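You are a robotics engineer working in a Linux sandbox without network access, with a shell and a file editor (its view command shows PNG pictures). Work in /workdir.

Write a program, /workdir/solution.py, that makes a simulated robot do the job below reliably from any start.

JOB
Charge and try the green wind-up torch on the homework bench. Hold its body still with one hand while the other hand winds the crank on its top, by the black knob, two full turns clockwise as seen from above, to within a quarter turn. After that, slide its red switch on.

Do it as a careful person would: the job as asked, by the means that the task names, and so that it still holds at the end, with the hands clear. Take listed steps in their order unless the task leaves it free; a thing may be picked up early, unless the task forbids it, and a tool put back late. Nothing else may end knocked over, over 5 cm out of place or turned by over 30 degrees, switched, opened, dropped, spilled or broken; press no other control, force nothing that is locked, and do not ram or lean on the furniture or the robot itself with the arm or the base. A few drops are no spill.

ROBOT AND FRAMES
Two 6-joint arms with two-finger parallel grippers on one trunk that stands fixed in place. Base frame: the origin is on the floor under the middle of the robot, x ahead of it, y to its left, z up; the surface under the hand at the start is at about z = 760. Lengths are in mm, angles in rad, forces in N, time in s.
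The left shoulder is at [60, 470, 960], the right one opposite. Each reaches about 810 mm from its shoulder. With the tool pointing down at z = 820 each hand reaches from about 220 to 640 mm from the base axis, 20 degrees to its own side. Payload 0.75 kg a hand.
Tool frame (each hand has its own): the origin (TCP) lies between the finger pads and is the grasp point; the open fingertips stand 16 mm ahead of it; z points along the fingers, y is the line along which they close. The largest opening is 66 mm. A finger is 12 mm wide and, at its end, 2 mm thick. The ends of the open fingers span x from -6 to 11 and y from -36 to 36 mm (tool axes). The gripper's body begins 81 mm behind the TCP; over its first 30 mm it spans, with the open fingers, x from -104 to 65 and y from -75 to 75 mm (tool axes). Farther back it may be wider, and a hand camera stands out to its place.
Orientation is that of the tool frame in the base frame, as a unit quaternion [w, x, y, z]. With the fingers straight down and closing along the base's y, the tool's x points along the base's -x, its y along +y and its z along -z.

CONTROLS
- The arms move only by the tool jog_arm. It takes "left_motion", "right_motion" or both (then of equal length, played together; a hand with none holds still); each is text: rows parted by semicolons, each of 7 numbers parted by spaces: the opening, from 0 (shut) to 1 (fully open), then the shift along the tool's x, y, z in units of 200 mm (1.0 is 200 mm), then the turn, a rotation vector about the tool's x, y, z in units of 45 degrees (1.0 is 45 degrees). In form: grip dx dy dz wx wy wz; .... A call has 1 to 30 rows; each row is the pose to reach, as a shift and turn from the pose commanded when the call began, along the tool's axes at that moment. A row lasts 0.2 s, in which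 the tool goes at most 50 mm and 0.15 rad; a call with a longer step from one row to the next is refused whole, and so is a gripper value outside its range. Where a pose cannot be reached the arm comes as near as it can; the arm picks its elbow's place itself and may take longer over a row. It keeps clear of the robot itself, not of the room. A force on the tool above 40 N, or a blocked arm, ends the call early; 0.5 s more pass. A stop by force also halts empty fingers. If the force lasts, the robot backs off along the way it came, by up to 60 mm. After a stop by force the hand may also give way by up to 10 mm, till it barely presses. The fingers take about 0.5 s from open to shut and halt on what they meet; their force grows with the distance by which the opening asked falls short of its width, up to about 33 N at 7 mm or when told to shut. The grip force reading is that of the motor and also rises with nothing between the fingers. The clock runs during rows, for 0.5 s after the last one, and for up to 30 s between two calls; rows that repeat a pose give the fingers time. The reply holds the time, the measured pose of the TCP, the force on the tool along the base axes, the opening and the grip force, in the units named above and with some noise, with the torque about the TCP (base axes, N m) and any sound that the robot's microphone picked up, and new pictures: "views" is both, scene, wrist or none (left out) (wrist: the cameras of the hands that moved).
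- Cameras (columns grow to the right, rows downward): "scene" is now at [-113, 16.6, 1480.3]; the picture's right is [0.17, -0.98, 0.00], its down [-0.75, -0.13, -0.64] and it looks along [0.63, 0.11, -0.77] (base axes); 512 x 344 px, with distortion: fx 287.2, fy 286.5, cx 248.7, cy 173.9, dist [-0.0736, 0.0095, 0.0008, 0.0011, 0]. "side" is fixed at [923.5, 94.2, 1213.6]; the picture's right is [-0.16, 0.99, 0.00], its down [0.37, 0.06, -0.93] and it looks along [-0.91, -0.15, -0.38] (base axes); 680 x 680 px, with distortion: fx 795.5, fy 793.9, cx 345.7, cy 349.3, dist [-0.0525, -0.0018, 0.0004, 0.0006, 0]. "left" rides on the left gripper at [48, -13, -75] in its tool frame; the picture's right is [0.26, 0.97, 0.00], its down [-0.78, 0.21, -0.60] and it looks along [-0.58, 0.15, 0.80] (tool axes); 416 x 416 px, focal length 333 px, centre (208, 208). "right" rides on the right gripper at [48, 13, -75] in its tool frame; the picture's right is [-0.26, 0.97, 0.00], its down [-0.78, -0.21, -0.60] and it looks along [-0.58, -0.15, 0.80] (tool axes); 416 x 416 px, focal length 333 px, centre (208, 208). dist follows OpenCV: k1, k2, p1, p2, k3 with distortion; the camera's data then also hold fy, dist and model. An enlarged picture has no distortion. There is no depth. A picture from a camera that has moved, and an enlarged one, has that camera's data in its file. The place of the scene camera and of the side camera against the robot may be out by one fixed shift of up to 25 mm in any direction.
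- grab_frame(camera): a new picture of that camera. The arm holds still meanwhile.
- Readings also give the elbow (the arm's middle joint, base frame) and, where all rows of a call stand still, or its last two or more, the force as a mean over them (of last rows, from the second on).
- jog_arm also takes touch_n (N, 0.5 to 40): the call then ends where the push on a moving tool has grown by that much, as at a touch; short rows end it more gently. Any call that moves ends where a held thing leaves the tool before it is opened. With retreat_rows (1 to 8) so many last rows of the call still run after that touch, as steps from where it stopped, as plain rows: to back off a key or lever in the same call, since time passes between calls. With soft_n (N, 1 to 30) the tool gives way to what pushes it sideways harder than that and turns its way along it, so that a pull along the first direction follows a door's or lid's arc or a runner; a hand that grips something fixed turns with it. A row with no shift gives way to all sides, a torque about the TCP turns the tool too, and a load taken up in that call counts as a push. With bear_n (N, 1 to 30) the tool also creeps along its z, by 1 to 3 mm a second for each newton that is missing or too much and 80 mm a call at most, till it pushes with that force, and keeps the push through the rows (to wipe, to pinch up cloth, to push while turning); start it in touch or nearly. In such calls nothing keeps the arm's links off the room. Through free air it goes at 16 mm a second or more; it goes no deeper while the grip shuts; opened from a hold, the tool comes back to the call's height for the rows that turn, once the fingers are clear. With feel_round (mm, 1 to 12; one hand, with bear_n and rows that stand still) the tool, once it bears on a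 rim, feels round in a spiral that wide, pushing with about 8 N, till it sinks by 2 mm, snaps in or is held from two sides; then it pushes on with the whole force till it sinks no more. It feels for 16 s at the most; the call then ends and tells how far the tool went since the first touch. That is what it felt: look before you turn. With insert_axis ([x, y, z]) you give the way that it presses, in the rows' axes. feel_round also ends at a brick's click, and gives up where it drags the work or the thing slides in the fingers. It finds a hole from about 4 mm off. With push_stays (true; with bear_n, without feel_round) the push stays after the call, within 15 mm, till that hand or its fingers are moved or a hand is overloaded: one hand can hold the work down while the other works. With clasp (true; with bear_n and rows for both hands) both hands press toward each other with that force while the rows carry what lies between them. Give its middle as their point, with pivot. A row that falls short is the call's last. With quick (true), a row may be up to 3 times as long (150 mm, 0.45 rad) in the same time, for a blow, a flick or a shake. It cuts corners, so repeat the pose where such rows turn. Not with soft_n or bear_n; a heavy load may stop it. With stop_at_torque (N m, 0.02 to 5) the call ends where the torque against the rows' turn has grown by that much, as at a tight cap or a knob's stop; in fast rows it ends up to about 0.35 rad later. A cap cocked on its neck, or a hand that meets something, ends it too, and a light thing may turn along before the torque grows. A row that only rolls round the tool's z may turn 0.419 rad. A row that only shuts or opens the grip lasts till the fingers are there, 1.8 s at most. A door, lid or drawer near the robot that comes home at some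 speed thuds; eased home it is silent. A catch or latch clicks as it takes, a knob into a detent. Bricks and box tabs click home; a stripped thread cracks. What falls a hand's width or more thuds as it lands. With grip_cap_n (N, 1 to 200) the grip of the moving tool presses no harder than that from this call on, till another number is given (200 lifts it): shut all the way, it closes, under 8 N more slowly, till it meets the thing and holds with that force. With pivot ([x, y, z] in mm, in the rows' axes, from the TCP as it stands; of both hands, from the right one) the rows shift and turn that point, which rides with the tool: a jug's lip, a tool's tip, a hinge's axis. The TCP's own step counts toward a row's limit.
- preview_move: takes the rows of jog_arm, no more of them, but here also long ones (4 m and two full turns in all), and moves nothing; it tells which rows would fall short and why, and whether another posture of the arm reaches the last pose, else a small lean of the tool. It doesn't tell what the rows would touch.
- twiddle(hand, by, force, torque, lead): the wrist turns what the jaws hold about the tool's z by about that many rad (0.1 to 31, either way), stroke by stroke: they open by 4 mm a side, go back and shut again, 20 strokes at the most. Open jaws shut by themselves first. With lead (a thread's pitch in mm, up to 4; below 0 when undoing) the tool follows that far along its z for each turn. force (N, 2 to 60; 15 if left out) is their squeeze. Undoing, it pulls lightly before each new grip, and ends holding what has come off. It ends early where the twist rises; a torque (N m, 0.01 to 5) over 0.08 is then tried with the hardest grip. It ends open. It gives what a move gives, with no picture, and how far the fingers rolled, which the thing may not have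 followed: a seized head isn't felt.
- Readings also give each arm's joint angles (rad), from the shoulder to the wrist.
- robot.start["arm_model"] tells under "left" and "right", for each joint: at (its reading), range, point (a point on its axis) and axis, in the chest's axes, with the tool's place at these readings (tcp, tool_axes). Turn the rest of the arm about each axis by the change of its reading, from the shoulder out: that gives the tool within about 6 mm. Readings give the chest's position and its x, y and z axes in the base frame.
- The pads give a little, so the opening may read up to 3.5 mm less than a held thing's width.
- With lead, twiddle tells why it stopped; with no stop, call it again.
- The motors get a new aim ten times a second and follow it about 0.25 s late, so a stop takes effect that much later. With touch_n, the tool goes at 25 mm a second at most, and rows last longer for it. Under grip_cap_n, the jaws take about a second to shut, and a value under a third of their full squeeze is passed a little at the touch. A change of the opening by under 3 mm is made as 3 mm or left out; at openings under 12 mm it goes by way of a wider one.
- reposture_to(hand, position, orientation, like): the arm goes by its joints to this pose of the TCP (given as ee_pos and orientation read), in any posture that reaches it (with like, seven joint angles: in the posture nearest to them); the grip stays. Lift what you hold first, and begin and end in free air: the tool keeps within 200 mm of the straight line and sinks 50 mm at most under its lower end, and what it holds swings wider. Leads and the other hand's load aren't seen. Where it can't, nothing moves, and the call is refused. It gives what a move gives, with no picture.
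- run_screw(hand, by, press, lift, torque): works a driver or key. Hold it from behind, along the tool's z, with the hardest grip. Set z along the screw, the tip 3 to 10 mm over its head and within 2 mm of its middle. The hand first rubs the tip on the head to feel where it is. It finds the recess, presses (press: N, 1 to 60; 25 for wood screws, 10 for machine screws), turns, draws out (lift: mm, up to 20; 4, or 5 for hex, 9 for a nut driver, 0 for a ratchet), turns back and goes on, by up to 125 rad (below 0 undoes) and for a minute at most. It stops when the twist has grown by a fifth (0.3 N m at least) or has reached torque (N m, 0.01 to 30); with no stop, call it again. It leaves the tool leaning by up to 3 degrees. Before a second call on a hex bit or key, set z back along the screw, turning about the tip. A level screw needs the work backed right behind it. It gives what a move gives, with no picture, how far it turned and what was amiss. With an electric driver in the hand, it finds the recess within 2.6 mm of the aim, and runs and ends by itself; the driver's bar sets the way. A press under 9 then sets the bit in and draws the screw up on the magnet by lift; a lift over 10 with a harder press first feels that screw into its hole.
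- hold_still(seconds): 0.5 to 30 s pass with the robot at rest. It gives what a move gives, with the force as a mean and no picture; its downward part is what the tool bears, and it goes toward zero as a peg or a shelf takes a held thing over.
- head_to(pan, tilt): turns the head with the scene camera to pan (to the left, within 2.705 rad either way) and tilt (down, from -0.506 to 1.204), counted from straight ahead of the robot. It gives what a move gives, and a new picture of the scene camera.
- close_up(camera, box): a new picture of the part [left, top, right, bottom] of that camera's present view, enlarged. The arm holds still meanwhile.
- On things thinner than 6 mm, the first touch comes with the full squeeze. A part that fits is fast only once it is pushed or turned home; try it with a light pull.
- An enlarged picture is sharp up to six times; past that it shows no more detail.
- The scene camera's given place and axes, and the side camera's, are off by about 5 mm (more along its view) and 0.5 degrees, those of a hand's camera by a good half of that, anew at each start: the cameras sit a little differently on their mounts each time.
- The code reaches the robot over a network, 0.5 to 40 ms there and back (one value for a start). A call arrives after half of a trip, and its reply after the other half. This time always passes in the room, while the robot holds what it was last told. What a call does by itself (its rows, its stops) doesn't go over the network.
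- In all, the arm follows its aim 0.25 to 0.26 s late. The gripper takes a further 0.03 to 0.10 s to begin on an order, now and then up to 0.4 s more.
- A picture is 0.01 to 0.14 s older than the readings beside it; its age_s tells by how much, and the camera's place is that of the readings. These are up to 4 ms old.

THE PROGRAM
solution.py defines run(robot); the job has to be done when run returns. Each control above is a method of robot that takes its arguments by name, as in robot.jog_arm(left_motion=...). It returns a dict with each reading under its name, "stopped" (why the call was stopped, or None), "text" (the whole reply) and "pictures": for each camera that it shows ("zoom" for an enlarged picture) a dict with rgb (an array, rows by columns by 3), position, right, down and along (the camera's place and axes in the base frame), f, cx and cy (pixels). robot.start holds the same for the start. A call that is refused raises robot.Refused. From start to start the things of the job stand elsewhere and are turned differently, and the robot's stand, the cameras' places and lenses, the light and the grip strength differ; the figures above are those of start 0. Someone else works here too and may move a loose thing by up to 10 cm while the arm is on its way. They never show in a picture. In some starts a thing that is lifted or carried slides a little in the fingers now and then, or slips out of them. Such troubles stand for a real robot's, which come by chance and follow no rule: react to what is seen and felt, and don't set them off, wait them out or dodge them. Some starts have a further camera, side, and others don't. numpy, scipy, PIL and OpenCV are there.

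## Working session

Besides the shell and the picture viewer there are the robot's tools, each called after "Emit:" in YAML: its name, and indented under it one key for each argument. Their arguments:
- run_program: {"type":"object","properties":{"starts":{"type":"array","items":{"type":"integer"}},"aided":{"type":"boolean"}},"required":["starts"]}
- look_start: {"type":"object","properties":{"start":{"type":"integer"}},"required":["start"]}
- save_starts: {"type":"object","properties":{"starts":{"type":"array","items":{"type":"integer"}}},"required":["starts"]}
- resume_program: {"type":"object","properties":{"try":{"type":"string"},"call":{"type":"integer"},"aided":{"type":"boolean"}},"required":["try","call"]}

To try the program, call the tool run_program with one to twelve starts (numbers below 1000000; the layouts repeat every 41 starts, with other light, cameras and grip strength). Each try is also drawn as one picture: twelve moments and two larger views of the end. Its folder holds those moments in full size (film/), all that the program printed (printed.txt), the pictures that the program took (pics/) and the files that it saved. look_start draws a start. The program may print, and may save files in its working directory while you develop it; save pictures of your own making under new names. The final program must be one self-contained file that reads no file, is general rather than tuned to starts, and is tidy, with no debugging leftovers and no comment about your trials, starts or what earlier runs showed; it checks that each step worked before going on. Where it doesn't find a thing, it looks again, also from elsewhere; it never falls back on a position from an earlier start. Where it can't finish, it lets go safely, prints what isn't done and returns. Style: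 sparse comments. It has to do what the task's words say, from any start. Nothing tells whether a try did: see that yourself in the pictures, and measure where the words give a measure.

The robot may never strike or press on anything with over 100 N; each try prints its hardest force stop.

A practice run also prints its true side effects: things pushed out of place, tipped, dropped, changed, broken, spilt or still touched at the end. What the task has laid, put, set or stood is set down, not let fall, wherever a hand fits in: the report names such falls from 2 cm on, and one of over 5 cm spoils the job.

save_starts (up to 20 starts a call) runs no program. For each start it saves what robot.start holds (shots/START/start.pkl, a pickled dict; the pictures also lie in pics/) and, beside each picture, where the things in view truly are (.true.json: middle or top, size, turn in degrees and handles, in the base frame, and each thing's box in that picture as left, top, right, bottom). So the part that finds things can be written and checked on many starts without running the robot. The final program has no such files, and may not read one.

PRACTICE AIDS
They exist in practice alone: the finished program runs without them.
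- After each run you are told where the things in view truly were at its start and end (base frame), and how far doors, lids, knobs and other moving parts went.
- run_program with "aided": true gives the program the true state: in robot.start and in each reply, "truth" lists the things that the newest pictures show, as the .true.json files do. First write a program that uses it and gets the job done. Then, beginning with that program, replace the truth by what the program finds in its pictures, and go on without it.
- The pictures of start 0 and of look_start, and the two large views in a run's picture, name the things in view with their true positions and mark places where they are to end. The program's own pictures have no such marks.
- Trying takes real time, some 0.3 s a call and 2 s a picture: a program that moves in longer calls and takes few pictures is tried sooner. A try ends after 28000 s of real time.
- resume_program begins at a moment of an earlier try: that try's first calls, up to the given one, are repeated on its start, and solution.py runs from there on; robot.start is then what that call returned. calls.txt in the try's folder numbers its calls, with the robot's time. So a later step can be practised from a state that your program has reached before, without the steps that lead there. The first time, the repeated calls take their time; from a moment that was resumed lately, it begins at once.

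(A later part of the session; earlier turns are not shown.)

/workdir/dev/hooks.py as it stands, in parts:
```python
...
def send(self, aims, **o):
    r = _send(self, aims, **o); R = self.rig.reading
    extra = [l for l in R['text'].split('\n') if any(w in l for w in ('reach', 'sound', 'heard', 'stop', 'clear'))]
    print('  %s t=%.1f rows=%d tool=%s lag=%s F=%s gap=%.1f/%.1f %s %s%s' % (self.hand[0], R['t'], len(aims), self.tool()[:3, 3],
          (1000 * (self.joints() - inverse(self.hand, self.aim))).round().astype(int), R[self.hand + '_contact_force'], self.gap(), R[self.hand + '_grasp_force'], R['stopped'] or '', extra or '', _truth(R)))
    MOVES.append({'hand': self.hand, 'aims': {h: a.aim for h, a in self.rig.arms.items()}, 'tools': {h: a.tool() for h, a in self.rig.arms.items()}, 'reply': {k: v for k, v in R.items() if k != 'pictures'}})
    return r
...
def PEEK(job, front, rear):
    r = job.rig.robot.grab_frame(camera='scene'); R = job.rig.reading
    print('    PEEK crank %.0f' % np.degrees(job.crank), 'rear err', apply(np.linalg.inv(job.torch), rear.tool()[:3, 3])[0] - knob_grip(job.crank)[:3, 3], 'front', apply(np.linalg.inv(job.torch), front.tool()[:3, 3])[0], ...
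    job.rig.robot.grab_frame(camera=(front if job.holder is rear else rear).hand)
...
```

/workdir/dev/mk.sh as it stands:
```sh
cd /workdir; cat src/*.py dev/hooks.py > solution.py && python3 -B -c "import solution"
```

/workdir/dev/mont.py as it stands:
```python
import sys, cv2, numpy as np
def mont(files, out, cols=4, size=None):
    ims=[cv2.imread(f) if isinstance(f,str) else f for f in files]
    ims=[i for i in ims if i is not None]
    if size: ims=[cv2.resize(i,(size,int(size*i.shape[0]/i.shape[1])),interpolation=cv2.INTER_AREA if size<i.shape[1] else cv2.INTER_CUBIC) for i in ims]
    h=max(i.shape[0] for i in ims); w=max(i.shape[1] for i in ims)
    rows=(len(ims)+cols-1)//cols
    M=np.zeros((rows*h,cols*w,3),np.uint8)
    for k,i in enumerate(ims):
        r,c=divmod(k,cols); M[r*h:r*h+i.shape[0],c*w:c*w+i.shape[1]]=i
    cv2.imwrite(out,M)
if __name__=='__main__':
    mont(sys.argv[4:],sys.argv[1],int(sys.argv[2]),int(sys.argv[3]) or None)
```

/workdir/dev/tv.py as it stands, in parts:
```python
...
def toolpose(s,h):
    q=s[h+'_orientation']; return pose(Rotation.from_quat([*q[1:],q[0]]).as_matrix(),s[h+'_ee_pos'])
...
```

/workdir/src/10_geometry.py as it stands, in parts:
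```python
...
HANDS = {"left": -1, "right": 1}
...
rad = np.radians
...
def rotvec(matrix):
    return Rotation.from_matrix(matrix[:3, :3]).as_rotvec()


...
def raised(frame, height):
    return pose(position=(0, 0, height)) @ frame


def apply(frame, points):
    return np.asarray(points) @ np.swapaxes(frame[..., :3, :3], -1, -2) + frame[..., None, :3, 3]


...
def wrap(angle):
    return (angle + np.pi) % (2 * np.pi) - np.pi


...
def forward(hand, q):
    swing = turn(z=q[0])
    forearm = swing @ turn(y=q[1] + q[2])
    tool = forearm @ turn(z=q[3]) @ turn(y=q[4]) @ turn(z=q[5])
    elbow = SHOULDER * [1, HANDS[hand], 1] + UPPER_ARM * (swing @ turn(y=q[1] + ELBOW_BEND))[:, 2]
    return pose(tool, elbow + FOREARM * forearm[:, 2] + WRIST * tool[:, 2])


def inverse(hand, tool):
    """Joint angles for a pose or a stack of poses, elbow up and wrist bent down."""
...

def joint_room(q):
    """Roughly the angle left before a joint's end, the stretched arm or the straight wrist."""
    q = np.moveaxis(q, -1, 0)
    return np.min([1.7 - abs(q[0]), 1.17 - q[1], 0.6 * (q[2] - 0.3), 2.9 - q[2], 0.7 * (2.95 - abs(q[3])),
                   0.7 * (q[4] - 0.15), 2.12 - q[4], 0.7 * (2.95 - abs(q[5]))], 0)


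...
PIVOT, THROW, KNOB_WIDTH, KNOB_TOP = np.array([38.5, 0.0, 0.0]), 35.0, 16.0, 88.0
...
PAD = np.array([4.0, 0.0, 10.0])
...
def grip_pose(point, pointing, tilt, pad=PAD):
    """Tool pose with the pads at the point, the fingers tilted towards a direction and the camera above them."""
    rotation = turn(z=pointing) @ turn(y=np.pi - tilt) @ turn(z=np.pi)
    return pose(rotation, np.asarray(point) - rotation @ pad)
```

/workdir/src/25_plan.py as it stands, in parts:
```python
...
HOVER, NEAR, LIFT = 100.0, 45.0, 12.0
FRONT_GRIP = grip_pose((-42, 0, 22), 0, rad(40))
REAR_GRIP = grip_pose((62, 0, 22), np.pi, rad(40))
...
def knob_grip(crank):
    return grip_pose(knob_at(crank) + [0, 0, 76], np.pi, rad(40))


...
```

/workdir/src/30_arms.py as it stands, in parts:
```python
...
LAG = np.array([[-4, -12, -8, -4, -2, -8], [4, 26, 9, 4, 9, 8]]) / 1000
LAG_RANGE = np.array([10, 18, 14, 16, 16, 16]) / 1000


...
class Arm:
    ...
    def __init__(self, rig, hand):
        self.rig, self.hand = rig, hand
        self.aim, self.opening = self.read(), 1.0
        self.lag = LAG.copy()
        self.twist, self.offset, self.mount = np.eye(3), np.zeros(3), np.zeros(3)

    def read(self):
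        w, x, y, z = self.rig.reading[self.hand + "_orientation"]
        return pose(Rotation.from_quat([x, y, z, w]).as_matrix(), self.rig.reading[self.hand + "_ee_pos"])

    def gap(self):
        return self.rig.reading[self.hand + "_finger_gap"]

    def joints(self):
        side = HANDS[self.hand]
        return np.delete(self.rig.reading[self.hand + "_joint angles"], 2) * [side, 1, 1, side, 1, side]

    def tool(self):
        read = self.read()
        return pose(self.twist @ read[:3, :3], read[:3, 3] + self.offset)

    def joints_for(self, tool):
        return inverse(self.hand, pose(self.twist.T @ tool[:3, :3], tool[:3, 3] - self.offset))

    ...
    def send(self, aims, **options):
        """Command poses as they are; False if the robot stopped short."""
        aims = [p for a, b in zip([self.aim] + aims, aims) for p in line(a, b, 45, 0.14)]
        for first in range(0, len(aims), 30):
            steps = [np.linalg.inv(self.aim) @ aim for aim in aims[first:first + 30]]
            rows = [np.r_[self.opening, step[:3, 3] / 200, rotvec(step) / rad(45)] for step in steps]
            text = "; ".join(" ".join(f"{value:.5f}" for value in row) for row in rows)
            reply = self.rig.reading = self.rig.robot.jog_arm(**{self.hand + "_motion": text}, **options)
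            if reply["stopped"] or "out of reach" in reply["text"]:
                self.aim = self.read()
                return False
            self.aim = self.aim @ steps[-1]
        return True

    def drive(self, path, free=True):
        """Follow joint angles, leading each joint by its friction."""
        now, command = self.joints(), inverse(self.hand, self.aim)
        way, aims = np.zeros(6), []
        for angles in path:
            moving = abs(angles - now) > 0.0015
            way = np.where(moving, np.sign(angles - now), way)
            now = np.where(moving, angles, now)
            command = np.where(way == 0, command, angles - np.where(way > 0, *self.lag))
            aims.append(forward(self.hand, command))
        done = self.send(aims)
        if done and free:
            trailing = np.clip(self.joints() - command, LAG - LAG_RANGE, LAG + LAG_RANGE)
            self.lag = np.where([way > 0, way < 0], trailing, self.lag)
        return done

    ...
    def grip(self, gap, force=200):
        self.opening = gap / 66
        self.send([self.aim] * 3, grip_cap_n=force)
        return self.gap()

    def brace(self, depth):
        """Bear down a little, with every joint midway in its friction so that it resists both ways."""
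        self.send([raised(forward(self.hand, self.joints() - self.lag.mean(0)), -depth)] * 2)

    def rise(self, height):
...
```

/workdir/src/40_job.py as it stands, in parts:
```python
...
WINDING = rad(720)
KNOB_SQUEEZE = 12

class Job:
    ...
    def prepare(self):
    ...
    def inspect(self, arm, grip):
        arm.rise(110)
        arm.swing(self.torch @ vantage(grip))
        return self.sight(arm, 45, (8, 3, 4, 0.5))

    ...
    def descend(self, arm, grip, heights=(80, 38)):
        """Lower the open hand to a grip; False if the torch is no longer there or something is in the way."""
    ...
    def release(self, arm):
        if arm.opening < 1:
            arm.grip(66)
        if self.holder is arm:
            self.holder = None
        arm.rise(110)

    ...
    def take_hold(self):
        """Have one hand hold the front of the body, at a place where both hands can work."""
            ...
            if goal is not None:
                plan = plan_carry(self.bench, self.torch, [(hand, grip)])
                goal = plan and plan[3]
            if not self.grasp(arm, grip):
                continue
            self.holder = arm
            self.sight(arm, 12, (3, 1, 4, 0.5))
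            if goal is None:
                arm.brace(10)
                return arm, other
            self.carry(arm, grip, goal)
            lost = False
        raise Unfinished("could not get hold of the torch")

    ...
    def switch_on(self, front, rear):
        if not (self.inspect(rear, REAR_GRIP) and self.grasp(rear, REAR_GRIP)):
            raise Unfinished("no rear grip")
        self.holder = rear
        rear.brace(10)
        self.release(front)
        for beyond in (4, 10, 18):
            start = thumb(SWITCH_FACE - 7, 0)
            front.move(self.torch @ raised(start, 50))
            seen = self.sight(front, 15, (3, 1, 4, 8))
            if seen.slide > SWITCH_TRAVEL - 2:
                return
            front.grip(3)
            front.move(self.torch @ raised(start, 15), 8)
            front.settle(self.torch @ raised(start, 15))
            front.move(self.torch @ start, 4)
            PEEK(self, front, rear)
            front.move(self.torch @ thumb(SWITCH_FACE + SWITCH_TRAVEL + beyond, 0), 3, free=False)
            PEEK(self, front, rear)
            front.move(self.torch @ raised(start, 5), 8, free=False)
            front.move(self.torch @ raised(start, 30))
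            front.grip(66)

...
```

```bash
cd /workdir; cat > dev/k2.py <<'EOF'
import sys,pickle; sys.path.insert(0,'dev')
from tv import *
def jac(hand,q):
    T=forward(hand,q); J=np.zeros((6,6))
    for i in range(6):
        d=q.copy(); d[i]+=1e-5; U=forward(hand,d)
        J[:3,i]=(U[:3,3]-T[:3,3])/1e-5/1000; J[3:,i]=rotvec(U[:3,:3]@T[:3,:3].T)/1e-5
    return J
M=pickle.load(open(sys.argv[1]+'/moves.pkl','rb'))
L=[];T=[]
for m in M:
    h=m['hand']; r=m['reply']; side=HANDS[h]
    if r['stopped'] or (h=='right' and r['t']>33): continue
    q=np.delete(r[h+'_joint angles'],2)*[side,1,1,side,1,side]
    lag=q-inverse(h,m['aims'][h]); w=np.r_[r[h+'_contact_force'],r[h+'_wrist_torque']]
    tau=jac(h,q).T@w
    print(h[0],r['t'],(lag*1000).round(),tau, w[3:]); L.append(lag);T.append(tau)
L=np.array(L);T=np.array(T)
for j in range(6):
    k=np.polyfit(L[:,j],T[:,j],1); print(j,k,np.std(np.polyval(k,L[:,j])-T[:,j]))
EOF
python3 dev/k2.py runs/012_start1
```

```text
l 2.8 [  9.  15.  -6. -11.   3.   9.] [-0.32  0.12 -4.27 -0.23 -2.37 -0.03] [0.17 0.28 0.03]
r 5.9 [-11.  15.  -5.  16.   5.  -9.] [ 0.36 -0.14 -4.5   0.29 -2.3   0.06] [-0.19  0.3  -0.06]
r 13.1 [ -5. -10.   9.   4.  10. -11.] [ 1.08  0.05  4.11 -0.63  2.64 -0.14] [-0.12  0.14  0.29]
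r 14.4 [  3. -14.  11.  -2.   8.   3.] [ 2.02 -1.06  3.27 -0.37  2.59 -0.04] [-0.11  0.22  0.25]
r 15.9 [  4. -14.   9.  -2.   3.   1.] [ 1.12 -0.83  3.94 -0.53  2.63 -0.01] [-0.03  0.24  0.23]
r 17.5 [-2. -9.  1. -0.  6.  5.] [ 1.17 -0.94  3.3  -0.41  1.86  0.04] [ 0.01 -0.16 -0.19]
r 18.4 [ 3. 20. -9.  7.  7. -1.] [-1.37  0.74 -2.79  0.27 -1.57 -0.07] [-0.04  0.19  0.26]
r 19.4 [ 3. 26. -8. 12.  5. -7.] [-0.98  1.9  -2.41  0.37 -1.52  0.05] [0.05 0.3  0.2 ]
r 20.3 [ 3. 31. -4. -1.  2.  5.] [-1.78  2.4  -3.06  0.24 -2.16 -0.08] [-0.05  0.22  0.29]
r 21.8 [ 3. 30. -3. -3.  2.  3.] [-0.75 -0.08 -2.26  0.39 -1.37  0.08] [ 0.03 -0.14 -0.23]
r 22.8 [ 0. -9. -1. -4.  7.  3.] [ 0.75 -1.28  1.55 -0.04  1.17  0.06] [ 0.23 -0.03 -0.08]
r 24.0 [ -2. -45.  -4.  17.   2.  -9.] [ 0.32 -9.35 -2.15  0.27  1.36 -0.2 ] [-0.09 -0.06  0.2 ]
r 25.1 [ -2. -80. -12.  16.   7.  -9.] [  1.35 -14.81  -2.94   0.69   2.22  -0.13] [ 0.15 -0.45 -0.21]
r 26.4 [ -2.  18.  -9.  19.   5. -11.] [-1.41 -2.94 -5.18  0.86 -1.75  0.01] [0.17 0.19 0.18]
r 27.7 [ -2. -57. -39.  28.  -4. -22.] [ -1.8  -15.13 -14.38   1.99  -3.39  -0.42] [ 0.03 -0.49  0.13]
r 28.8 [  0. -43.  -4.  16.   5. -11.] [ 0.76 -8.2  -0.59  0.26  1.56 -0.03] [ 0.13 -0.37 -0.27]
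r 29.9 [ -7. -40. -12.  12. -12. -18.] [-0.89 -8.7  -3.01  0.14 -0.12 -0.37] [-0.14 -0.9  -0.33]
r 31.0 [  1. -38. -14.   3.  14.   3.] [ 0.23 -8.49 -2.4   0.47  1.23 -0.12] [0.17 0.12 0.29]
r 31.9 [  0.  -8.  -0. -10.   5.  19.] [ 0.91 -1.19  2.32 -0.32  1.73  0.02] [-0.14  0.23  0.16]
l 40.8 [ 5. -5.  9. -3.  9.  8.] [-1.69  0.46  4.8   1.14  3.49  0.11] [ 0.04  0.19 -0.31]
l 42.9 [  5.  -0.  11. -15.   9.  13.] [-1.77  0.12  4.09  0.63  3.46  0.01] [-0.05  0.23 -0.2 ]
l 48.4 [  3.   7.  -2. -10.   2.   3.] [-0.8  -1.01  0.52 -0.13  0.75 -0.02] [-0.08 -0.19  0.2 ]
l 49.3 [ 5. -2.  1. -9.  4.  5.] [ 0.61 -3.34 -2.7  -0.62 -0.43  0.08] [ 0.1   0.18 -0.27]
l 50.3 [ 3. 14. -8. -5. 12. -1.] [ 2.29 -1.63 -3.33 -0.44 -1.84  0.  ] [ 0.06  0.23 -0.2 ]
l 51.3 [ 3. 23. -9. -5.  7. -0.] [ 2.04 -0.85 -3.79 -0.55 -2.45  0.02] [ 0.1  0.2 -0.2]
l 52.2 [ 5. 36. -9. -2. 12.  1.] [ 2.57  0.27 -4.31 -0.52 -3.29  0.03] [ 0.1   0.21 -0.22]
l 53.2 [  3.  47. -15.  -1.  12.  -2.] [ 3.27  1.91 -4.09 -0.27 -3.81  0.03] [ 0.08  0.23 -0.24]
l 54.1 [  3.  44. -13.  -1.  11.  -2.] [ 2.7   1.29 -4.34 -0.47 -3.55  0.04] [ 0.08  0.21 -0.24]
l 55.1 [ 2. 43. -8. -4.  9. -1.] [ 2.62  0.82 -4.64 -0.59 -3.43  0.03] [ 0.12  0.24 -0.25]
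l 56.0 [  3.  44. -16.  -0.  12.  -6.] [ 2.65  1.   -4.44 -0.57 -3.32  0.05] [ 0.03  0.21 -0.24]
l 57.0 [ -2.  42. -12.  -2.  12.  -2.] [ 2.    1.1  -4.73 -0.81 -3.32  0.  ] [ 0.05  0.23 -0.2 ]
l 57.9 [ -4.  43. -17.   0.  12.  -7.] [ 1.7   0.71 -4.65 -0.85 -3.    0.02] [ 0.05  0.24 -0.23]
l 58.9 [ -1.  43. -12.  -4.  11.   2.] [ 2.01  2.04 -3.55 -0.44 -2.94  0.05] [ 0.04  0.19 -0.23]
l 59.9 [ -4.  44. -14.  -6.   4.  -5.] [ 1.93  1.15 -3.98 -0.72 -3.24 -0.03] [ 0.01 -0.2   0.2 ]
l 61.4 [ -2.  43. -11.  -6.   6.  -1.] [ 1.34  1.66 -3.47 -0.61 -3.05 -0.02] [ 0.1  -0.22  0.19]
l 62.5 [ -2.  36.  12. -11.  -1.   7.] [-1.02  4.56  3.07  0.76 -0.03 -0.03] [-0.05 -0.21  0.22]
l 63.6 [ -2.  35.  16. -13.  -4.   9.] [-0.56  4.36  3.07  0.85 -0.03 -0.04] [-0.06 -0.2   0.22]
l 68.2 [  9.  22.  -6. -15.  -3.   4.] [-0.26  0.01 -4.3  -0.3  -2.99 -0.01] [-0.18 -0.25  0.01]
0 [-17.4    0.61] 1.4870291515499745
1 [122.79  -2.53] 2.1312947028395564
2 [338.97  -0.11] 1.5111345433399233
3 [27.26 -0.03] 0.5580395706015417
4 [-36.16  -0.6 ] 2.307393214100205
5 [ 7.72 -0.02] 0.08818599116899656
```

```bash
cd /workdir; cat > dev/k3.py <<'EOF'
import sys,pickle; sys.path.insert(0,'dev')
from tv import *
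def jac(hand,q):
    T=forward(hand,q); J=np.zeros((6,6))
    for i in range(6):
        d=q.copy(); d[i]+=1e-5; U=forward(hand,d)
        J[:3,i]=(U[:3,3]-T[:3,3])/1e-5/1000; J[3:,i]=rotvec(U[:3,:3]@T[:3,:3].T)/1e-5
    return J
M=pickle.load(open(sys.argv[1]+'/moves.pkl','rb'))
A=[];b=[];info=[]
for m in M:
    h=m['hand']; r=m['reply']; side=HANDS[h]
    if r['stopped'] or (h=='right' and r['t']>33): continue
    qj=np.delete(r[h+'_joint angles'],2)*[side,1,1,side,1,side]
    q=inverse(h,toolpose(r,h))
    lag=q-inverse(h,m['aims'][h]); w=np.r_[r[h+'_contact_force'],r[h+'_wrist_torque']]
    J=jac(h,q)
    print(h[0],r['t'],((qj-q)*1000).round(),(lag*1000).round(), (m['aims'][h][:3,3]-toolpose(r,h)[:3,3]).round(1), w)
    A.append(np.linalg.inv(J).T[:3]*lag); b.append(w[:3])
A=np.vstack(A);b=np.concatenate(b)
k=np.linalg.lstsq(A,b,rcond=None)[0]; print(k,np.std(A@k-b)); print((A@k-b).reshape(-1,3))
EOF
python3 dev/k3.py runs/012_start1
```

```text
l 2.8 [ 0.  1. -1. -0.  1.  1.] [  9.  13.  -5. -11.   2.   8.] [-2.1  0.7  1.7] [12.1  -5.9   7.2   0.17  0.28  0.03]
r 5.9 [ 2. -1.  0. -1. -1. -1.] [-13.  16.  -5.  17.   5.  -8.] [-1.6 -0.8  2.4] [11.8   6.1   8.2  -0.19  0.3  -0.06]
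r 13.1 [-0.  1.  1.  1.  1.  0.] [ -5. -11.   8.   3.   9. -11.] [ 0.7  2.9 -3. ] [-10.7  -11.9    2.3   -0.12   0.14   0.29]
r 14.4 [ 1.  0. -1. -1.  1.  2.] [  3. -14.  12.  -1.   6.   1.] [ 4.1  0.6 -3.5] [-12.   -10.6    4.6   -0.11   0.22   0.25]
r 15.9 [-1. -1. -0.  2. -1. -3.] [  5. -13.   9.  -3.   4.   4.] [ 3.8 -0.7 -4.4] [-12.6  -13.4    5.7   -0.03   0.24   0.23]
r 17.5 [-0.  1. -2.  1.  1.  1.] [-2. -9.  3. -2.  5.  4.] [-0.6  0.4 -4.4] [-11.9  -11.4    6.     0.01  -0.16  -0.19]
r 18.4 [ 0. -1. -0.  2. -0. -2.] [ 3. 21. -9.  4.  7.  1.] [ 3.1 -1.2  9.2] [10.6   9.   -4.9  -0.04  0.19  0.26]
r 19.4 [ 1. -1.  2.  6. -1. -7.] [  3.  27. -10.   6.   6.   0.] [ 3.3 -0.7 12.5] [10.8  10.4  -7.2   0.05  0.3   0.2 ]
r 20.3 [ 1. -0.  2.  3.  0. -4.] [ 3. 32. -7. -4.  1.  8.] [ 3.7  1.4 17. ] [14.3  12.4  -9.2  -0.05  0.22  0.29]
r 21.8 [ 1. -0. -1. -4.  0.  4.] [ 2. 31. -3.  1.  1. -1.] [ 4.2  2.1 17.5] [ 6.3   6.5  -2.7   0.03 -0.14 -0.23]
r 22.8 [ 1.  1. -3. -4.  1.  2.] [ -1. -10.   2.  -0.   6.   1.] [ 0.2 -0.6 -5.1] [-7.2  -6.8   4.7   0.23 -0.03 -0.08]
r 24.0 [-1.  1.  1.  5.  1. -6.] [ -0. -45.  -4.  12.   2.  -3.] [ -7.2  -7.7 -29. ] [ -8.5  -10.3   19.5   -0.09  -0.06   0.2 ]
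r 25.1 [-0.  0.  1.  9.  0. -9.] [ -1. -80. -13.   8.   7.  -0.] [-14.1 -14.4 -51.7] [-16.8  -16.9   30.9    0.15  -0.45  -0.21]
r 26.4 [-0. -0.  1.  2. -1. -4.] [ -1.  19. -10.  17.   6.  -7.] [ 0.4 -0.8  7. ] [11.2   9.8   0.6   0.17  0.19  0.18]
r 27.7 [-0.  1.  0.  7. -1. -7.] [ -1. -57. -39.  22.  -3. -15.] [-19.5 -18.5 -46.9] [17.   16.1  17.9   0.03 -0.49  0.13]
r 28.8 [ 1. -0.  2.  4. -1. -6.] [ -1. -42.  -6.  12.   6.  -5.] [ -6.5  -7.6 -27.7] [-12.3  -12.7   18.3    0.13  -0.37  -0.27]
r 29.9 [-0.  1. -0.  2.  0. -3.] [ -7. -41. -11.  10. -12. -15.] [-13.9  -6.2 -28.3] [-5.   -7.8  16.3  -0.14 -0.9  -0.33]
r 31.0 [ 0. -0.  0.  0. -0. -1.] [  1. -38. -14.   3.  15.   4.] [ -5.2  -9.2 -27. ] [-6.3  -8.1  17.1   0.17  0.12  0.29]
r 31.9 [-1.  1.  0.  4. -1. -7.] [  2.  -9.  -1. -14.   6.  25.] [ 0.7 -1.1 -4.9] [-8.5  -8.7   6.   -0.14  0.23  0.16]
l 40.8 [ 1. -1.  0. -1. -2.  1.] [ 5. -4.  9. -2. 10.  7.] [ 2.7 -2.8  0.1] [-15.2    8.6    1.4    0.04   0.19  -0.31]
l 42.9 [-0. -0. -1. -1.  3. -0.] [  5.   0.  12. -14.   6.  13.] [ 2.3 -2.1  2.2] [-14.7    9.     2.9   -0.05   0.23  -0.2 ]
l 48.4 [-0. -2.  1. -2. -3.  2.] [ 3.  9. -3. -8.  5.  1.] [-0.2 -0.4  2.8] [-4.9   1.9   2.3  -0.08 -0.19  0.2 ]
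l 49.3 [ 1.  1. -0.  1.  2. -1.] [ 5. -3.  2. -9.  3.  6.] [-1.1 -1.  -2.2] [ 3.9  -1.4   5.5   0.1   0.18 -0.27]
l 50.3 [-1.  1. -1.  2.  0. -1.] [ 4. 14. -7. -7. 11.  1.] [ 0.2 -0.9  4.7] [10.5  -3.7   1.    0.06  0.23 -0.2 ]
l 51.3 [ 0.  1. -0. -1.  1.  1.] [ 3. 22. -9. -4.  7. -1.] [ 0.2 -0.9  9.1] [13.  -6.9 -1.3  0.1  0.2 -0.2]
l 52.2 [ 1.  0. -1. -2.  3.  2.] [ 3. 35. -9. -1.  9. -2.] [ 1.9 -2.4 16.8] [16.8  -9.5  -4.6   0.1   0.21 -0.22]
l 53.2 [-0.  1. -0. -3.  0.  4.] [  4.  46. -14.   2.  12.  -6.] [ 1.8 -2.7 20.9] [ 19.2  -10.4   -8.4    0.08   0.23  -0.24]
l 54.1 [ 0. -1.  1.  0. -1.  1.] [  3.  44. -13.  -1.  13.  -3.] [ 2.4 -1.8 19.6] [ 17.9  -10.8   -7.1    0.08   0.21  -0.24]
l 55.1 [-0. -0.  2. -3. -1.  1.] [  2.  43. -10.  -1.   9.  -2.] [ 2.7 -2.1 19.8] [ 17.6  -10.8   -6.2    0.12   0.24  -0.25]
l 56.0 [ 0.  1. -2.  1.  2. -0.] [  3.  43. -14.  -1.  10.  -5.] [ 1.4 -1.5 18.2] [ 17.   -10.1   -6.5    0.03   0.21  -0.24]
l 57.0 [ 0.  0.  2. -2. -0.  3.] [ -2.  42. -13.   0.  12.  -5.] [ 3.7  0.1 17.5] [ 16.9  -11.9   -7.     0.05   0.23  -0.2 ]
l 57.9 [-1. -1.  1. -0. -3.  1.] [ -3.  43. -18.   0.  15.  -8.] [ 3.5  1.6 16.3] [ 15.7  -11.2   -5.9    0.05   0.24  -0.23]
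l 58.9 [-0. -1.  2. -1.  0.  4.] [ -0.  44. -14.  -2.  10.  -2.] [ 2.7  0.1 17.5] [15.   -9.2  -8.4   0.04  0.19 -0.23]
l 59.9 [-1. -1.  0. -3. -1.  1.] [ -3.  44. -15.  -3.   4.  -7.] [ 2.2  1.3 17.2] [13.9  -9.2  -7.1   0.01 -0.2   0.2 ]
l 61.4 [ 1.  1. -1. -2.  1.  1.] [ -2.  42. -11.  -4.   5.  -2.] [ 2.9  0.5 17.1] [12.7  -9.6  -7.9   0.1  -0.22  0.19]
l 62.5 [-1. -1.  2. -1. -1.  0.] [ -1.  38.  10. -11.   0.   7.] [ 6.  -1.9 20.2] [-2.7  -0.8  -9.4  -0.05 -0.21  0.22]
l 63.6 [-1. -0. -1. -0. -0.  1.] [ -0.  35.  16. -13.  -4.   8.] [ 5.6 -1.7 20.8] [-2.2   0.   -9.1  -0.06 -0.2   0.22]
l 68.2 [ 1.  1. -1. -1.  1.  2.] [  8.  21.  -5. -15.  -4.   2.] [-3.6  2.4  3.7] [12.2  -5.7   5.3  -0.18 -0.25  0.01]
[  7.   123.01 130.29 -35.92 -36.65 -14.27] 4.18070219848715
[[-5.3   3.18 -4.59]
 [-4.04 -3.2  -6.09]
 [ 3.46  5.73 -0.94]
 [ 1.73  1.11 -3.02]
 [ 3.46  4.78 -3.46]
 [ 7.6   7.38 -4.03]
 [-0.76  0.96 -0.77]
 [ 1.2   1.59  0.11]
 [-4.14 -2.92 -0.37]
 [ 2.47  2.01 -5.48]
 [ 3.23  3.39 -2.3 ]
 [ 1.51  3.96 -6.14]
 [ 4.87  6.09 -9.49]
 [ 0.39  2.03 -4.02]
 [-6.48 -5.58 -0.75]
 [ 6.51  7.87 -5.84]
 [ 3.94  6.4  -3.77]
 [ 3.86  6.68 -7.98]
 [ 3.51  3.38 -6.4 ]
 [ 7.5  -5.78 -2.24]
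 [ 6.75 -5.2  -3.61]
 [10.26 -5.02 -3.61]
 [-5.77  2.29 -4.6 ]
 [-1.45 -2.12 -3.89]
 [-0.27 -1.13 -3.29]
 [-0.61 -1.14 -3.57]
 [ 3.03 -4.46 -2.66]
 [ 2.36 -3.22 -3.53]
 [-0.06 -1.42 -4.34]
 [ 2.26 -3.26 -4.19]
 [ 0.83 -0.68 -3.79]
 [ 4.57 -2.97 -5.44]
 [ 3.61 -3.18 -2.91]
 [ 5.55 -2.85 -4.18]
 [ 4.03 -0.86 -2.74]
 [ 8.36 -2.69  0.6 ]
 [ 4.63 -1.35  0.87]
 [-2.58  2.21 -1.85]]
```

```bash
cd /workdir; cat > dev/k4.py <<'EOF'
import sys,pickle; sys.path.insert(0,'dev')
from tv import *
from scipy.optimize import least_squares
def jac(hand,q):
    T=forward(hand,q); J=np.zeros((6,6))
    for i in range(6):
        d=q.copy(); d[i]+=1e-5; U=forward(hand,d)
        J[:3,i]=(U[:3,3]-T[:3,3])/1e-5/1000; J[3:,i]=rotvec(U[:3,:3]@T[:3,:3].T)/1e-5
    return J
M=pickle.load(open(sys.argv[1]+'/moves.pkl','rb'))
D=[]
for m in M:
    h=m['hand']; r=m['reply']; side=HANDS[h]
    if r['stopped'] or (h=='right' and r['t']>33): continue
    q=inverse(h,toolpose(r,h))
    lag=q-inverse(h,m['aims'][h]); w=np.r_[r[h+'_contact_force'],r[h+'_wrist_torque']]
    D.append((h,jac(h,q),lag,w))
for name,f in (('pinv',lambda J:np.linalg.pinv(J[:3].T)),('first3',lambda J:np.c_[np.linalg.inv(J[:3,:3].T),np.zeros((3,3))]),('full',lambda J:np.linalg.inv(J.T)[:3])):
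    A=np.vstack([np.c_[f(J)*lag, f(J)[:,1:3]*(h=='left'), f(J)[:,1:3]*(h=='right')] for h,J,lag,w in D]); b=np.concatenate([w[:3] for *_,w in D])
    k=np.linalg.lstsq(A,b,rcond=None)[0]; print(name,k,np.std(A@k-b))
EOF
python3 dev/k4.py runs/012_start1
```

```text
pinv [ 9.22e+00  1.68e+02  3.10e+02  2.52e+01  1.01e+02 -2.70e+12 -3.19e+00 -1.65e+00 -1.83e+00  6.26e-02] 3.8252273145916456
first3 [-17.63 135.89 204.66  -0.    -0.     0.    -2.93  -0.81  -2.11  -0.35] 3.940557730944678
full [  7.54 136.81 158.05 -34.96  -8.86 -17.2   -1.68   0.09  -1.46  -0.02] 3.0665207244838566
```

```bash
cd /workdir; python3 - <<'EOF'
s=open('src/10_geometry.py').read()
s=s.replace('''def joint_room(q):''','''def jacobian(hand, q, point):
    """The way (m/rad) that each joint moves a point given in the tool's frame."""
    moves = np.array([apply(forward(hand, q + step), point)[0] for step in 0.001 * np.eye(6)])
    return (moves - apply(forward(hand, q), point)).T


def joint_room(q):''')
open('src/10_geometry.py','w').write(s)
s=open('src/30_arms.py').read()
s=s.replace('''LAG_RANGE = np.array([10, 18, 14, 16, 16, 16]) / 1000
''','''LAG_RANGE = np.array([10, 22, 14, 16, 16, 16]) / 1000
STIFFNESS = np.array([90, 190, 245, 100, 100, 40])  # N m/rad
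''')
s=s.replace('''    def drive(self, path, free=True):
        """Follow joint angles, leading each joint by its friction."""
        now, command = self.joints(), inverse(self.hand, self.aim)
        way, aims = np.zeros(6), []
        for angles in path:
            moving = abs(angles - now) > 0.0015
            way = np.where(moving, np.sign(angles - now), way)
            now = np.where(moving, angles, now)
            command = np.where(way == 0, command, angles - np.where(way > 0, *self.lag))
            aims.append(forward(self.hand, command))
        done = self.send(aims)
''','''    def lead(self, angles, force):
        """How far the joints' commands must lie ahead for the pads to push with a force."""
        return np.asarray(force) @ jacobian(self.hand, angles, PAD) / STIFFNESS

    def drive(self, path, free=True, forces=None):
        """Follow joint angles, leading each joint by its friction and by the forces to be exerted."""
        now, command = self.joints(), inverse(self.hand, self.aim) - self.pushing
        way, aims = np.zeros(6), []
        for k, angles in enumerate(path):
            moving = abs(angles - now) > 0.0015
            way = np.where(moving, np.sign(angles - now), way)
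            now = np.where(moving, angles, now)
            command = np.where(way == 0, command, angles - np.where(way > 0, *self.lag))
            self.pushing = np.zeros(6) if forces is None else self.lead(angles, forces[k])
            aims.append(forward(self.hand, command + self.pushing))
        done = self.send(aims)
''')
s=s.replace('''        self.lag = LAG.copy()
''','''        self.lag, self.pushing = LAG.copy(), np.zeros(6)
''')
s=s.replace('''                self.aim = self.read()
                return False''','''                self.aim, self.pushing = self.read(), np.zeros(6)
                return False''')
s=s.replace('''        side = HANDS[self.hand]
        return np.delete(self.rig.reading[self.hand + "_joint angles"], 2) * [side, 1, 1, side, 1, side]
''','''        return inverse(self.hand, self.read())
''')
s=s.replace('''    def brace(self, depth):
        """Bear down a little, with every joint midway in its friction so that it resists both ways."""
        self.send([raised(forward(self.hand, self.joints() - self.lag.mean(0)), -depth)] * 2)
''','''    def press(self, force):
        """Bear straight down, with every joint midway in its friction so that it resists both ways."""
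        angles = self.joints()
        self.pushing = self.lead(angles, (0, 0, -force))
        self.send([forward(self.hand, angles - self.lag.mean(0) + self.pushing * share) for share in (0.4, 0.7, 1)])
''')
open('src/30_arms.py','w').write(s)
s=open('src/40_job.py').read()
s=s.replace("arm.brace(10)","arm.press(HOLD_DOWN)").replace("rear.brace(10)","rear.press(HOLD_DOWN)").replace("KNOB_SQUEEZE = 12","KNOB_SQUEEZE, HOLD_DOWN = 12, 22")
open('src/40_job.py','w').write(s)
s=open('src/25_plan.py').read()
s=s.replace("FRONT_GRIP = grip_pose((-42, 0, 22)","FRONT_GRIP = grip_pose((-28, 0, 22)")
open('src/25_plan.py','w').write(s)
s=open('dev/hooks.py').read()
s=s.replace("for w in ('reach', 'sound', 'heard', 'stop', 'clear'))]","for w in ('reach', 'sound', 'heard', 'stop', 'clear')) and 'stops so far' not in l]")
open('dev/hooks.py','w').write(s)
EOF
cat > dev/e6.py <<'EOF'
SQ = 5
def _exp(self):
    self.prepare()
    front, rear = self.take_hold()
    self.inspect(rear, raised(REAR_GRIP, 20))
    self.descend(rear, knob_grip(self.crank), (32,))
    rear.grip(0, SQ)
    PEEK(self, front, rear)
    load = 3.0
    end = self.crank - rad(400)
    f0 = front.tool()[:3, 3]
    for k in range(40):
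        angles = self.crank - rad(np.array([10, 20]))
        forces = [load * self.torch[:3, :3] @ [np.sin(a), -np.cos(a), 0] for a in angles]
        before = rear.joints()
        path = [rear.joints_for(self.torch @ knob_grip(a)) for a in angles]
        rear.drive(path, free=False, forces=forces)
        pad = apply(np.linalg.inv(self.torch) @ rear.tool(), PAD)[0] - PIVOT
        self.crank += wrap(np.arctan2(pad[1], pad[0]) - self.crank)
        short = (self.crank - angles[-1]) * THROW
        load = np.clip(load + 0.3 * short, 0, 25)
        dq = (pad[2] - 76) / 1000 / jacobian(rear.hand, path[-1], PAD)[2, 1]
        rear.lag[int(path[-1][1] < before[1]), 1] += 0.5 * dq
        print('    W crank %.0f short %.1f load %.1f radius %.1f z %.1f' % (-np.degrees(self.crank) + 270, short, load, np.hypot(*pad[:2]), pad[2]), rear.lag[:, 1] * 1000, 'front', front.tool()[:3, 3] - f0, self.rig.reading[front.hand + '_contact_force'])
        if k % 3 == 2: self.rig.robot.grab_frame(camera=rear.hand)
        if self.crank < end or rear.gap() < 8: break
    self.release(rear); front.press(0)
Job.do = _exp
EOF
cat src/*.py dev/hooks.py dev/e6.py > solution.py; python3 -B -c "import solution"
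```

```text
(no output)
```

Emit:
run_program:
  starts: [1]
  aided: true

```text
start 1: the program ran to its end; ended at 68 s after 49 calls; force stops 0; side effects: none; picture: runs/013_start1/film.png
truly, at the start (base frame, mm): wind-up torch middle [436.0, 60.0, 782.0], turned 81.0 degrees; torch crank middle [465.0, 94.0, 823.0], turned to 0.0 degrees (shut 0.0, open 360.0); wind-up torch switch middle [433.0, 16.0, 811.0], slid to 0.0 (shut 0.0, open 14.0); battery tester key middle [555.0, 323.0, 779.0], slid to -0.0 (shut 0.0, open 2.0); reading award middle [380.0, -350.0, 760.0], its own corners [[310.0, -458.0, 760.0], [458.0, -452.0, 760.0], [450.0, -243.0, 760.0], [302.0, -248.0, 760.0]], 100% lying open; rubber stamp middle [565.0, -190.0, 794.0], turned -85.0 degrees; sums worksheet middle [630.0, 150.0, 760.0], its own corners [[525.0, 224.0, 760.0], [525.0, 76.0, 760.0], [735.0, 76.0, 760.0], [735.0, 224.0, 760.0]], 100% lying open; battery tester middle [575.0, 355.0, 775.0], turned -90.0 degrees
truly, at the end (base frame, mm): wind-up torch middle [386.0, 99.0, 782.0], turned 89.0 degrees; torch crank middle [395.0, 116.0, 823.0], turned to 65.8 degrees (shut 0.0, open 360.0); wind-up torch switch middle [389.0, 56.0, 811.0], slid to 0.0 (shut 0.0, open 14.0); reading award middle [380.0, -350.0, 760.0], its own corners [[310.0, -458.0, 760.0], [458.0, -452.0, 760.0], [450.0, -243.0, 760.0], [302.0, -248.0, 760.0]], 100% lying open; battery tester key middle [555.0, 323.0, 779.0], slid to -0.0 (shut 0.0, open 2.0); calculator plus key middle [558.0, 478.0, 776.0], slid to -0.0 (shut 0.0, open 2.0); battery tester middle [575.0, 355.0, 775.0], turned -90.0 degrees; big pink eraser middle [565.0, -485.0, 769.0], turned -82.0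 degrees; calculator equals key middle [557.0, 504.0, 776.0], slid to -0.0 (shut 0.0, open 2.0); calculator zero key middle [556.0, 530.0, 776.0], slid to -0.0 (shut 0.0, open 2.0); calculator minus key middle [584.0, 479.0, 776.0], slid to -0.0 (shut 0.0, open 2.0); calculator clear key middle [554.0, 556.0, 776.0], slid to -0.0 (shut 0.0, open 2.0); calculator three key middle [583.0, 505.0, 776.0], slid to -0.0 (shut 0.0, open 2.0)
truly, parts that move: torch crank turns from 0 (shut) to 360 (open) degrees: 0 at the start, 0 to 65.8 on the way, 65.8 at the end; wind-up torch switch slides from 0 (shut) to 14 (open) mm: 0 at the start, 0 to 0 on the way, 0 at the end; battery tester key slides from 0 (shut) to 2 (open) mm: -0 at the start, -0 to -0 on the way, -0 at the end; calculator plus key slides from 0 (shut) to 2 (open) mm: -0 at the start, -0 to -0 on the way, -0 at the end; calculator equals key slides from 0 (shut) to 2 (open) mm: -0 at the start, -0 to -0 on the way, -0 at the end; calculator zero key slides from 0 (shut) to 2 (open) mm: -0 at the start, -0 to -0 on the way, -0 at the end; calculator minus key slides from 0 (shut) to 2 (open) mm: -0 at the start, -0 to -0 on the way, -0 at the end; calculator clear key slides from 0 (shut) to 2 (open) mm: -0 at the start, -0 to -0 on the way, -0 at the end

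    W crank 118 short 4.1 load 7.3 radius 36.5 z 81.1 [-5.  26.6] front [-21.3  11.6  -5.1] [-5.9, 8.6, 21.1]
  l t=47.7 rows=2 tool=[425.2  82.9 846.8] lag=[ -7  13 -16 -28 -15   9] F=[22.9, -22.2, -6.0] gap=17.9/6.7   T [404.0, 75.0, 784.0] yaw 89.0 tilt 3 crank 62.4 sw 0.0
    W crank 130 short 4.6 load 8.7 radius 37.6 z 81.9 [-5.  20.9] front [-25.5  14.1  -6. ] [-8.8, 7.9, 18.6]
  l t=49.1 rows=2 tool=[427.5  98.5 841.1] lag=[  0  17 -20 -13  -7  -1] F=[22.0, -16.0, -4.2] gap=18.2/4.5   T [403.0, 75.0, 783.0] yaw 89.0 tilt 2 crank 65.3 sw -0.0
    W crank 152 short -1.2 load 8.3 radius 27.6 z 76.1 [-5.  20.8] front [-26.6  13.8  -7.5] [-6.2, 9.6, 18.2]
  l t=50.9 rows=2 tool=[422.3 117.9 836.4] lag=[0 0 0 0 0 0] F=[1.9, -0.5, 0.6] gap=0.0/0.1 stopped in row 2 (left hand): the held thing left the tool; the commanded pose is now the measured one ['stopped in row 2 (left hand): the held thing left the tool; the commanded pose is now the measured one'] T [404.0, 74.0, 783.0] yaw 89.0 tilt 2 crank 65.7 sw 0.0
    W crank 189 short -10.6 load 5.1 radius 33.1 z 71.3 [-5.  25.6] front [-26.6  13.4  -7.3] [-3.9, -4.4, 2.3]
>> release left
  l t=52.5 rows=3 tool=[422.2 117.9 836.3] lag=[-1 -1  2 -1 -3  4] F=[2.9, -2.6, 1.5] gap=66.0/0.0   T [404.0, 74.0, 783.0] yaw 89.0 tilt 2 crank 65.7 sw 0.0
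  l t=53.6 rows=3 tool=[422.8 118.4 870.2] lag=[ 0 24  9  0 -5  0] F=[-2.4, 0.4, -8.8] gap=66.0/0.0   T [404.0, 74.0, 783.0] yaw 89.0 tilt 2 crank 65.7 sw 0.0
  r t=54.9 rows=3 tool=[395.2  56.9 794.3] lag=[ 44 -13  -9   9   4 -15] F=[0.1, -0.5, -11.2] gap=55.2/24.6   T [387.0, 98.0, 797.0] yaw 90.0 tilt 9 crank 65.6 sw 0.0
>> let_go
>> release left
  l t=55.8 rows=2 tool=[423.9 117.9 889.6] lag=[ 0 27  6  0 -3 -5] F=[-1.3, 2.0, -9.2] gap=66.0/0.0   T [387.0, 98.0, 798.0] yaw 90.0 tilt 9 crank 65.6 sw 0.0
  l t=60.3 rows=15 tool=[ 296.5  379.7 1084.9] lag=[ 3  8 -9 -6  2 -6] F=[11.4, -5.5, 5.6] gap=66.0/0.1   T [388.0, 99.0, 801.0] yaw 90.0 tilt 9 crank 65.6 sw 0.0
>> release right
  r t=61.6 rows=3 tool=[396.6  60.6 803.8] lag=[ 45 -24 -14  24   5 -28] F=[3.3, 4.7, -7.5] gap=66.0/0.2   T [386.0, 99.0, 782.0] yaw 89.0 tilt 0 crank 65.7 sw 0.0
  r t=63.4 rows=5 tool=[400.6  65.8 910.7] lag=[ 44 -33  12  36  -8 -46] F=[-0.5, 0.1, -8.4] gap=66.0/0.2   T [386.0, 99.0, 782.0] yaw 89.0 tilt 0 crank 65.8 sw 0.0
  r t=68.5 rows=17 tool=[ 295.8 -381.7 1087.2] lag=[-36 -48  18  66 -36 -82] F=[11.2, 3.6, 5.7] gap=66.0/0.0   T [386.0, 99.0, 782.0] yaw 89.0 tilt 0 crank 65.8 sw 0.0
```

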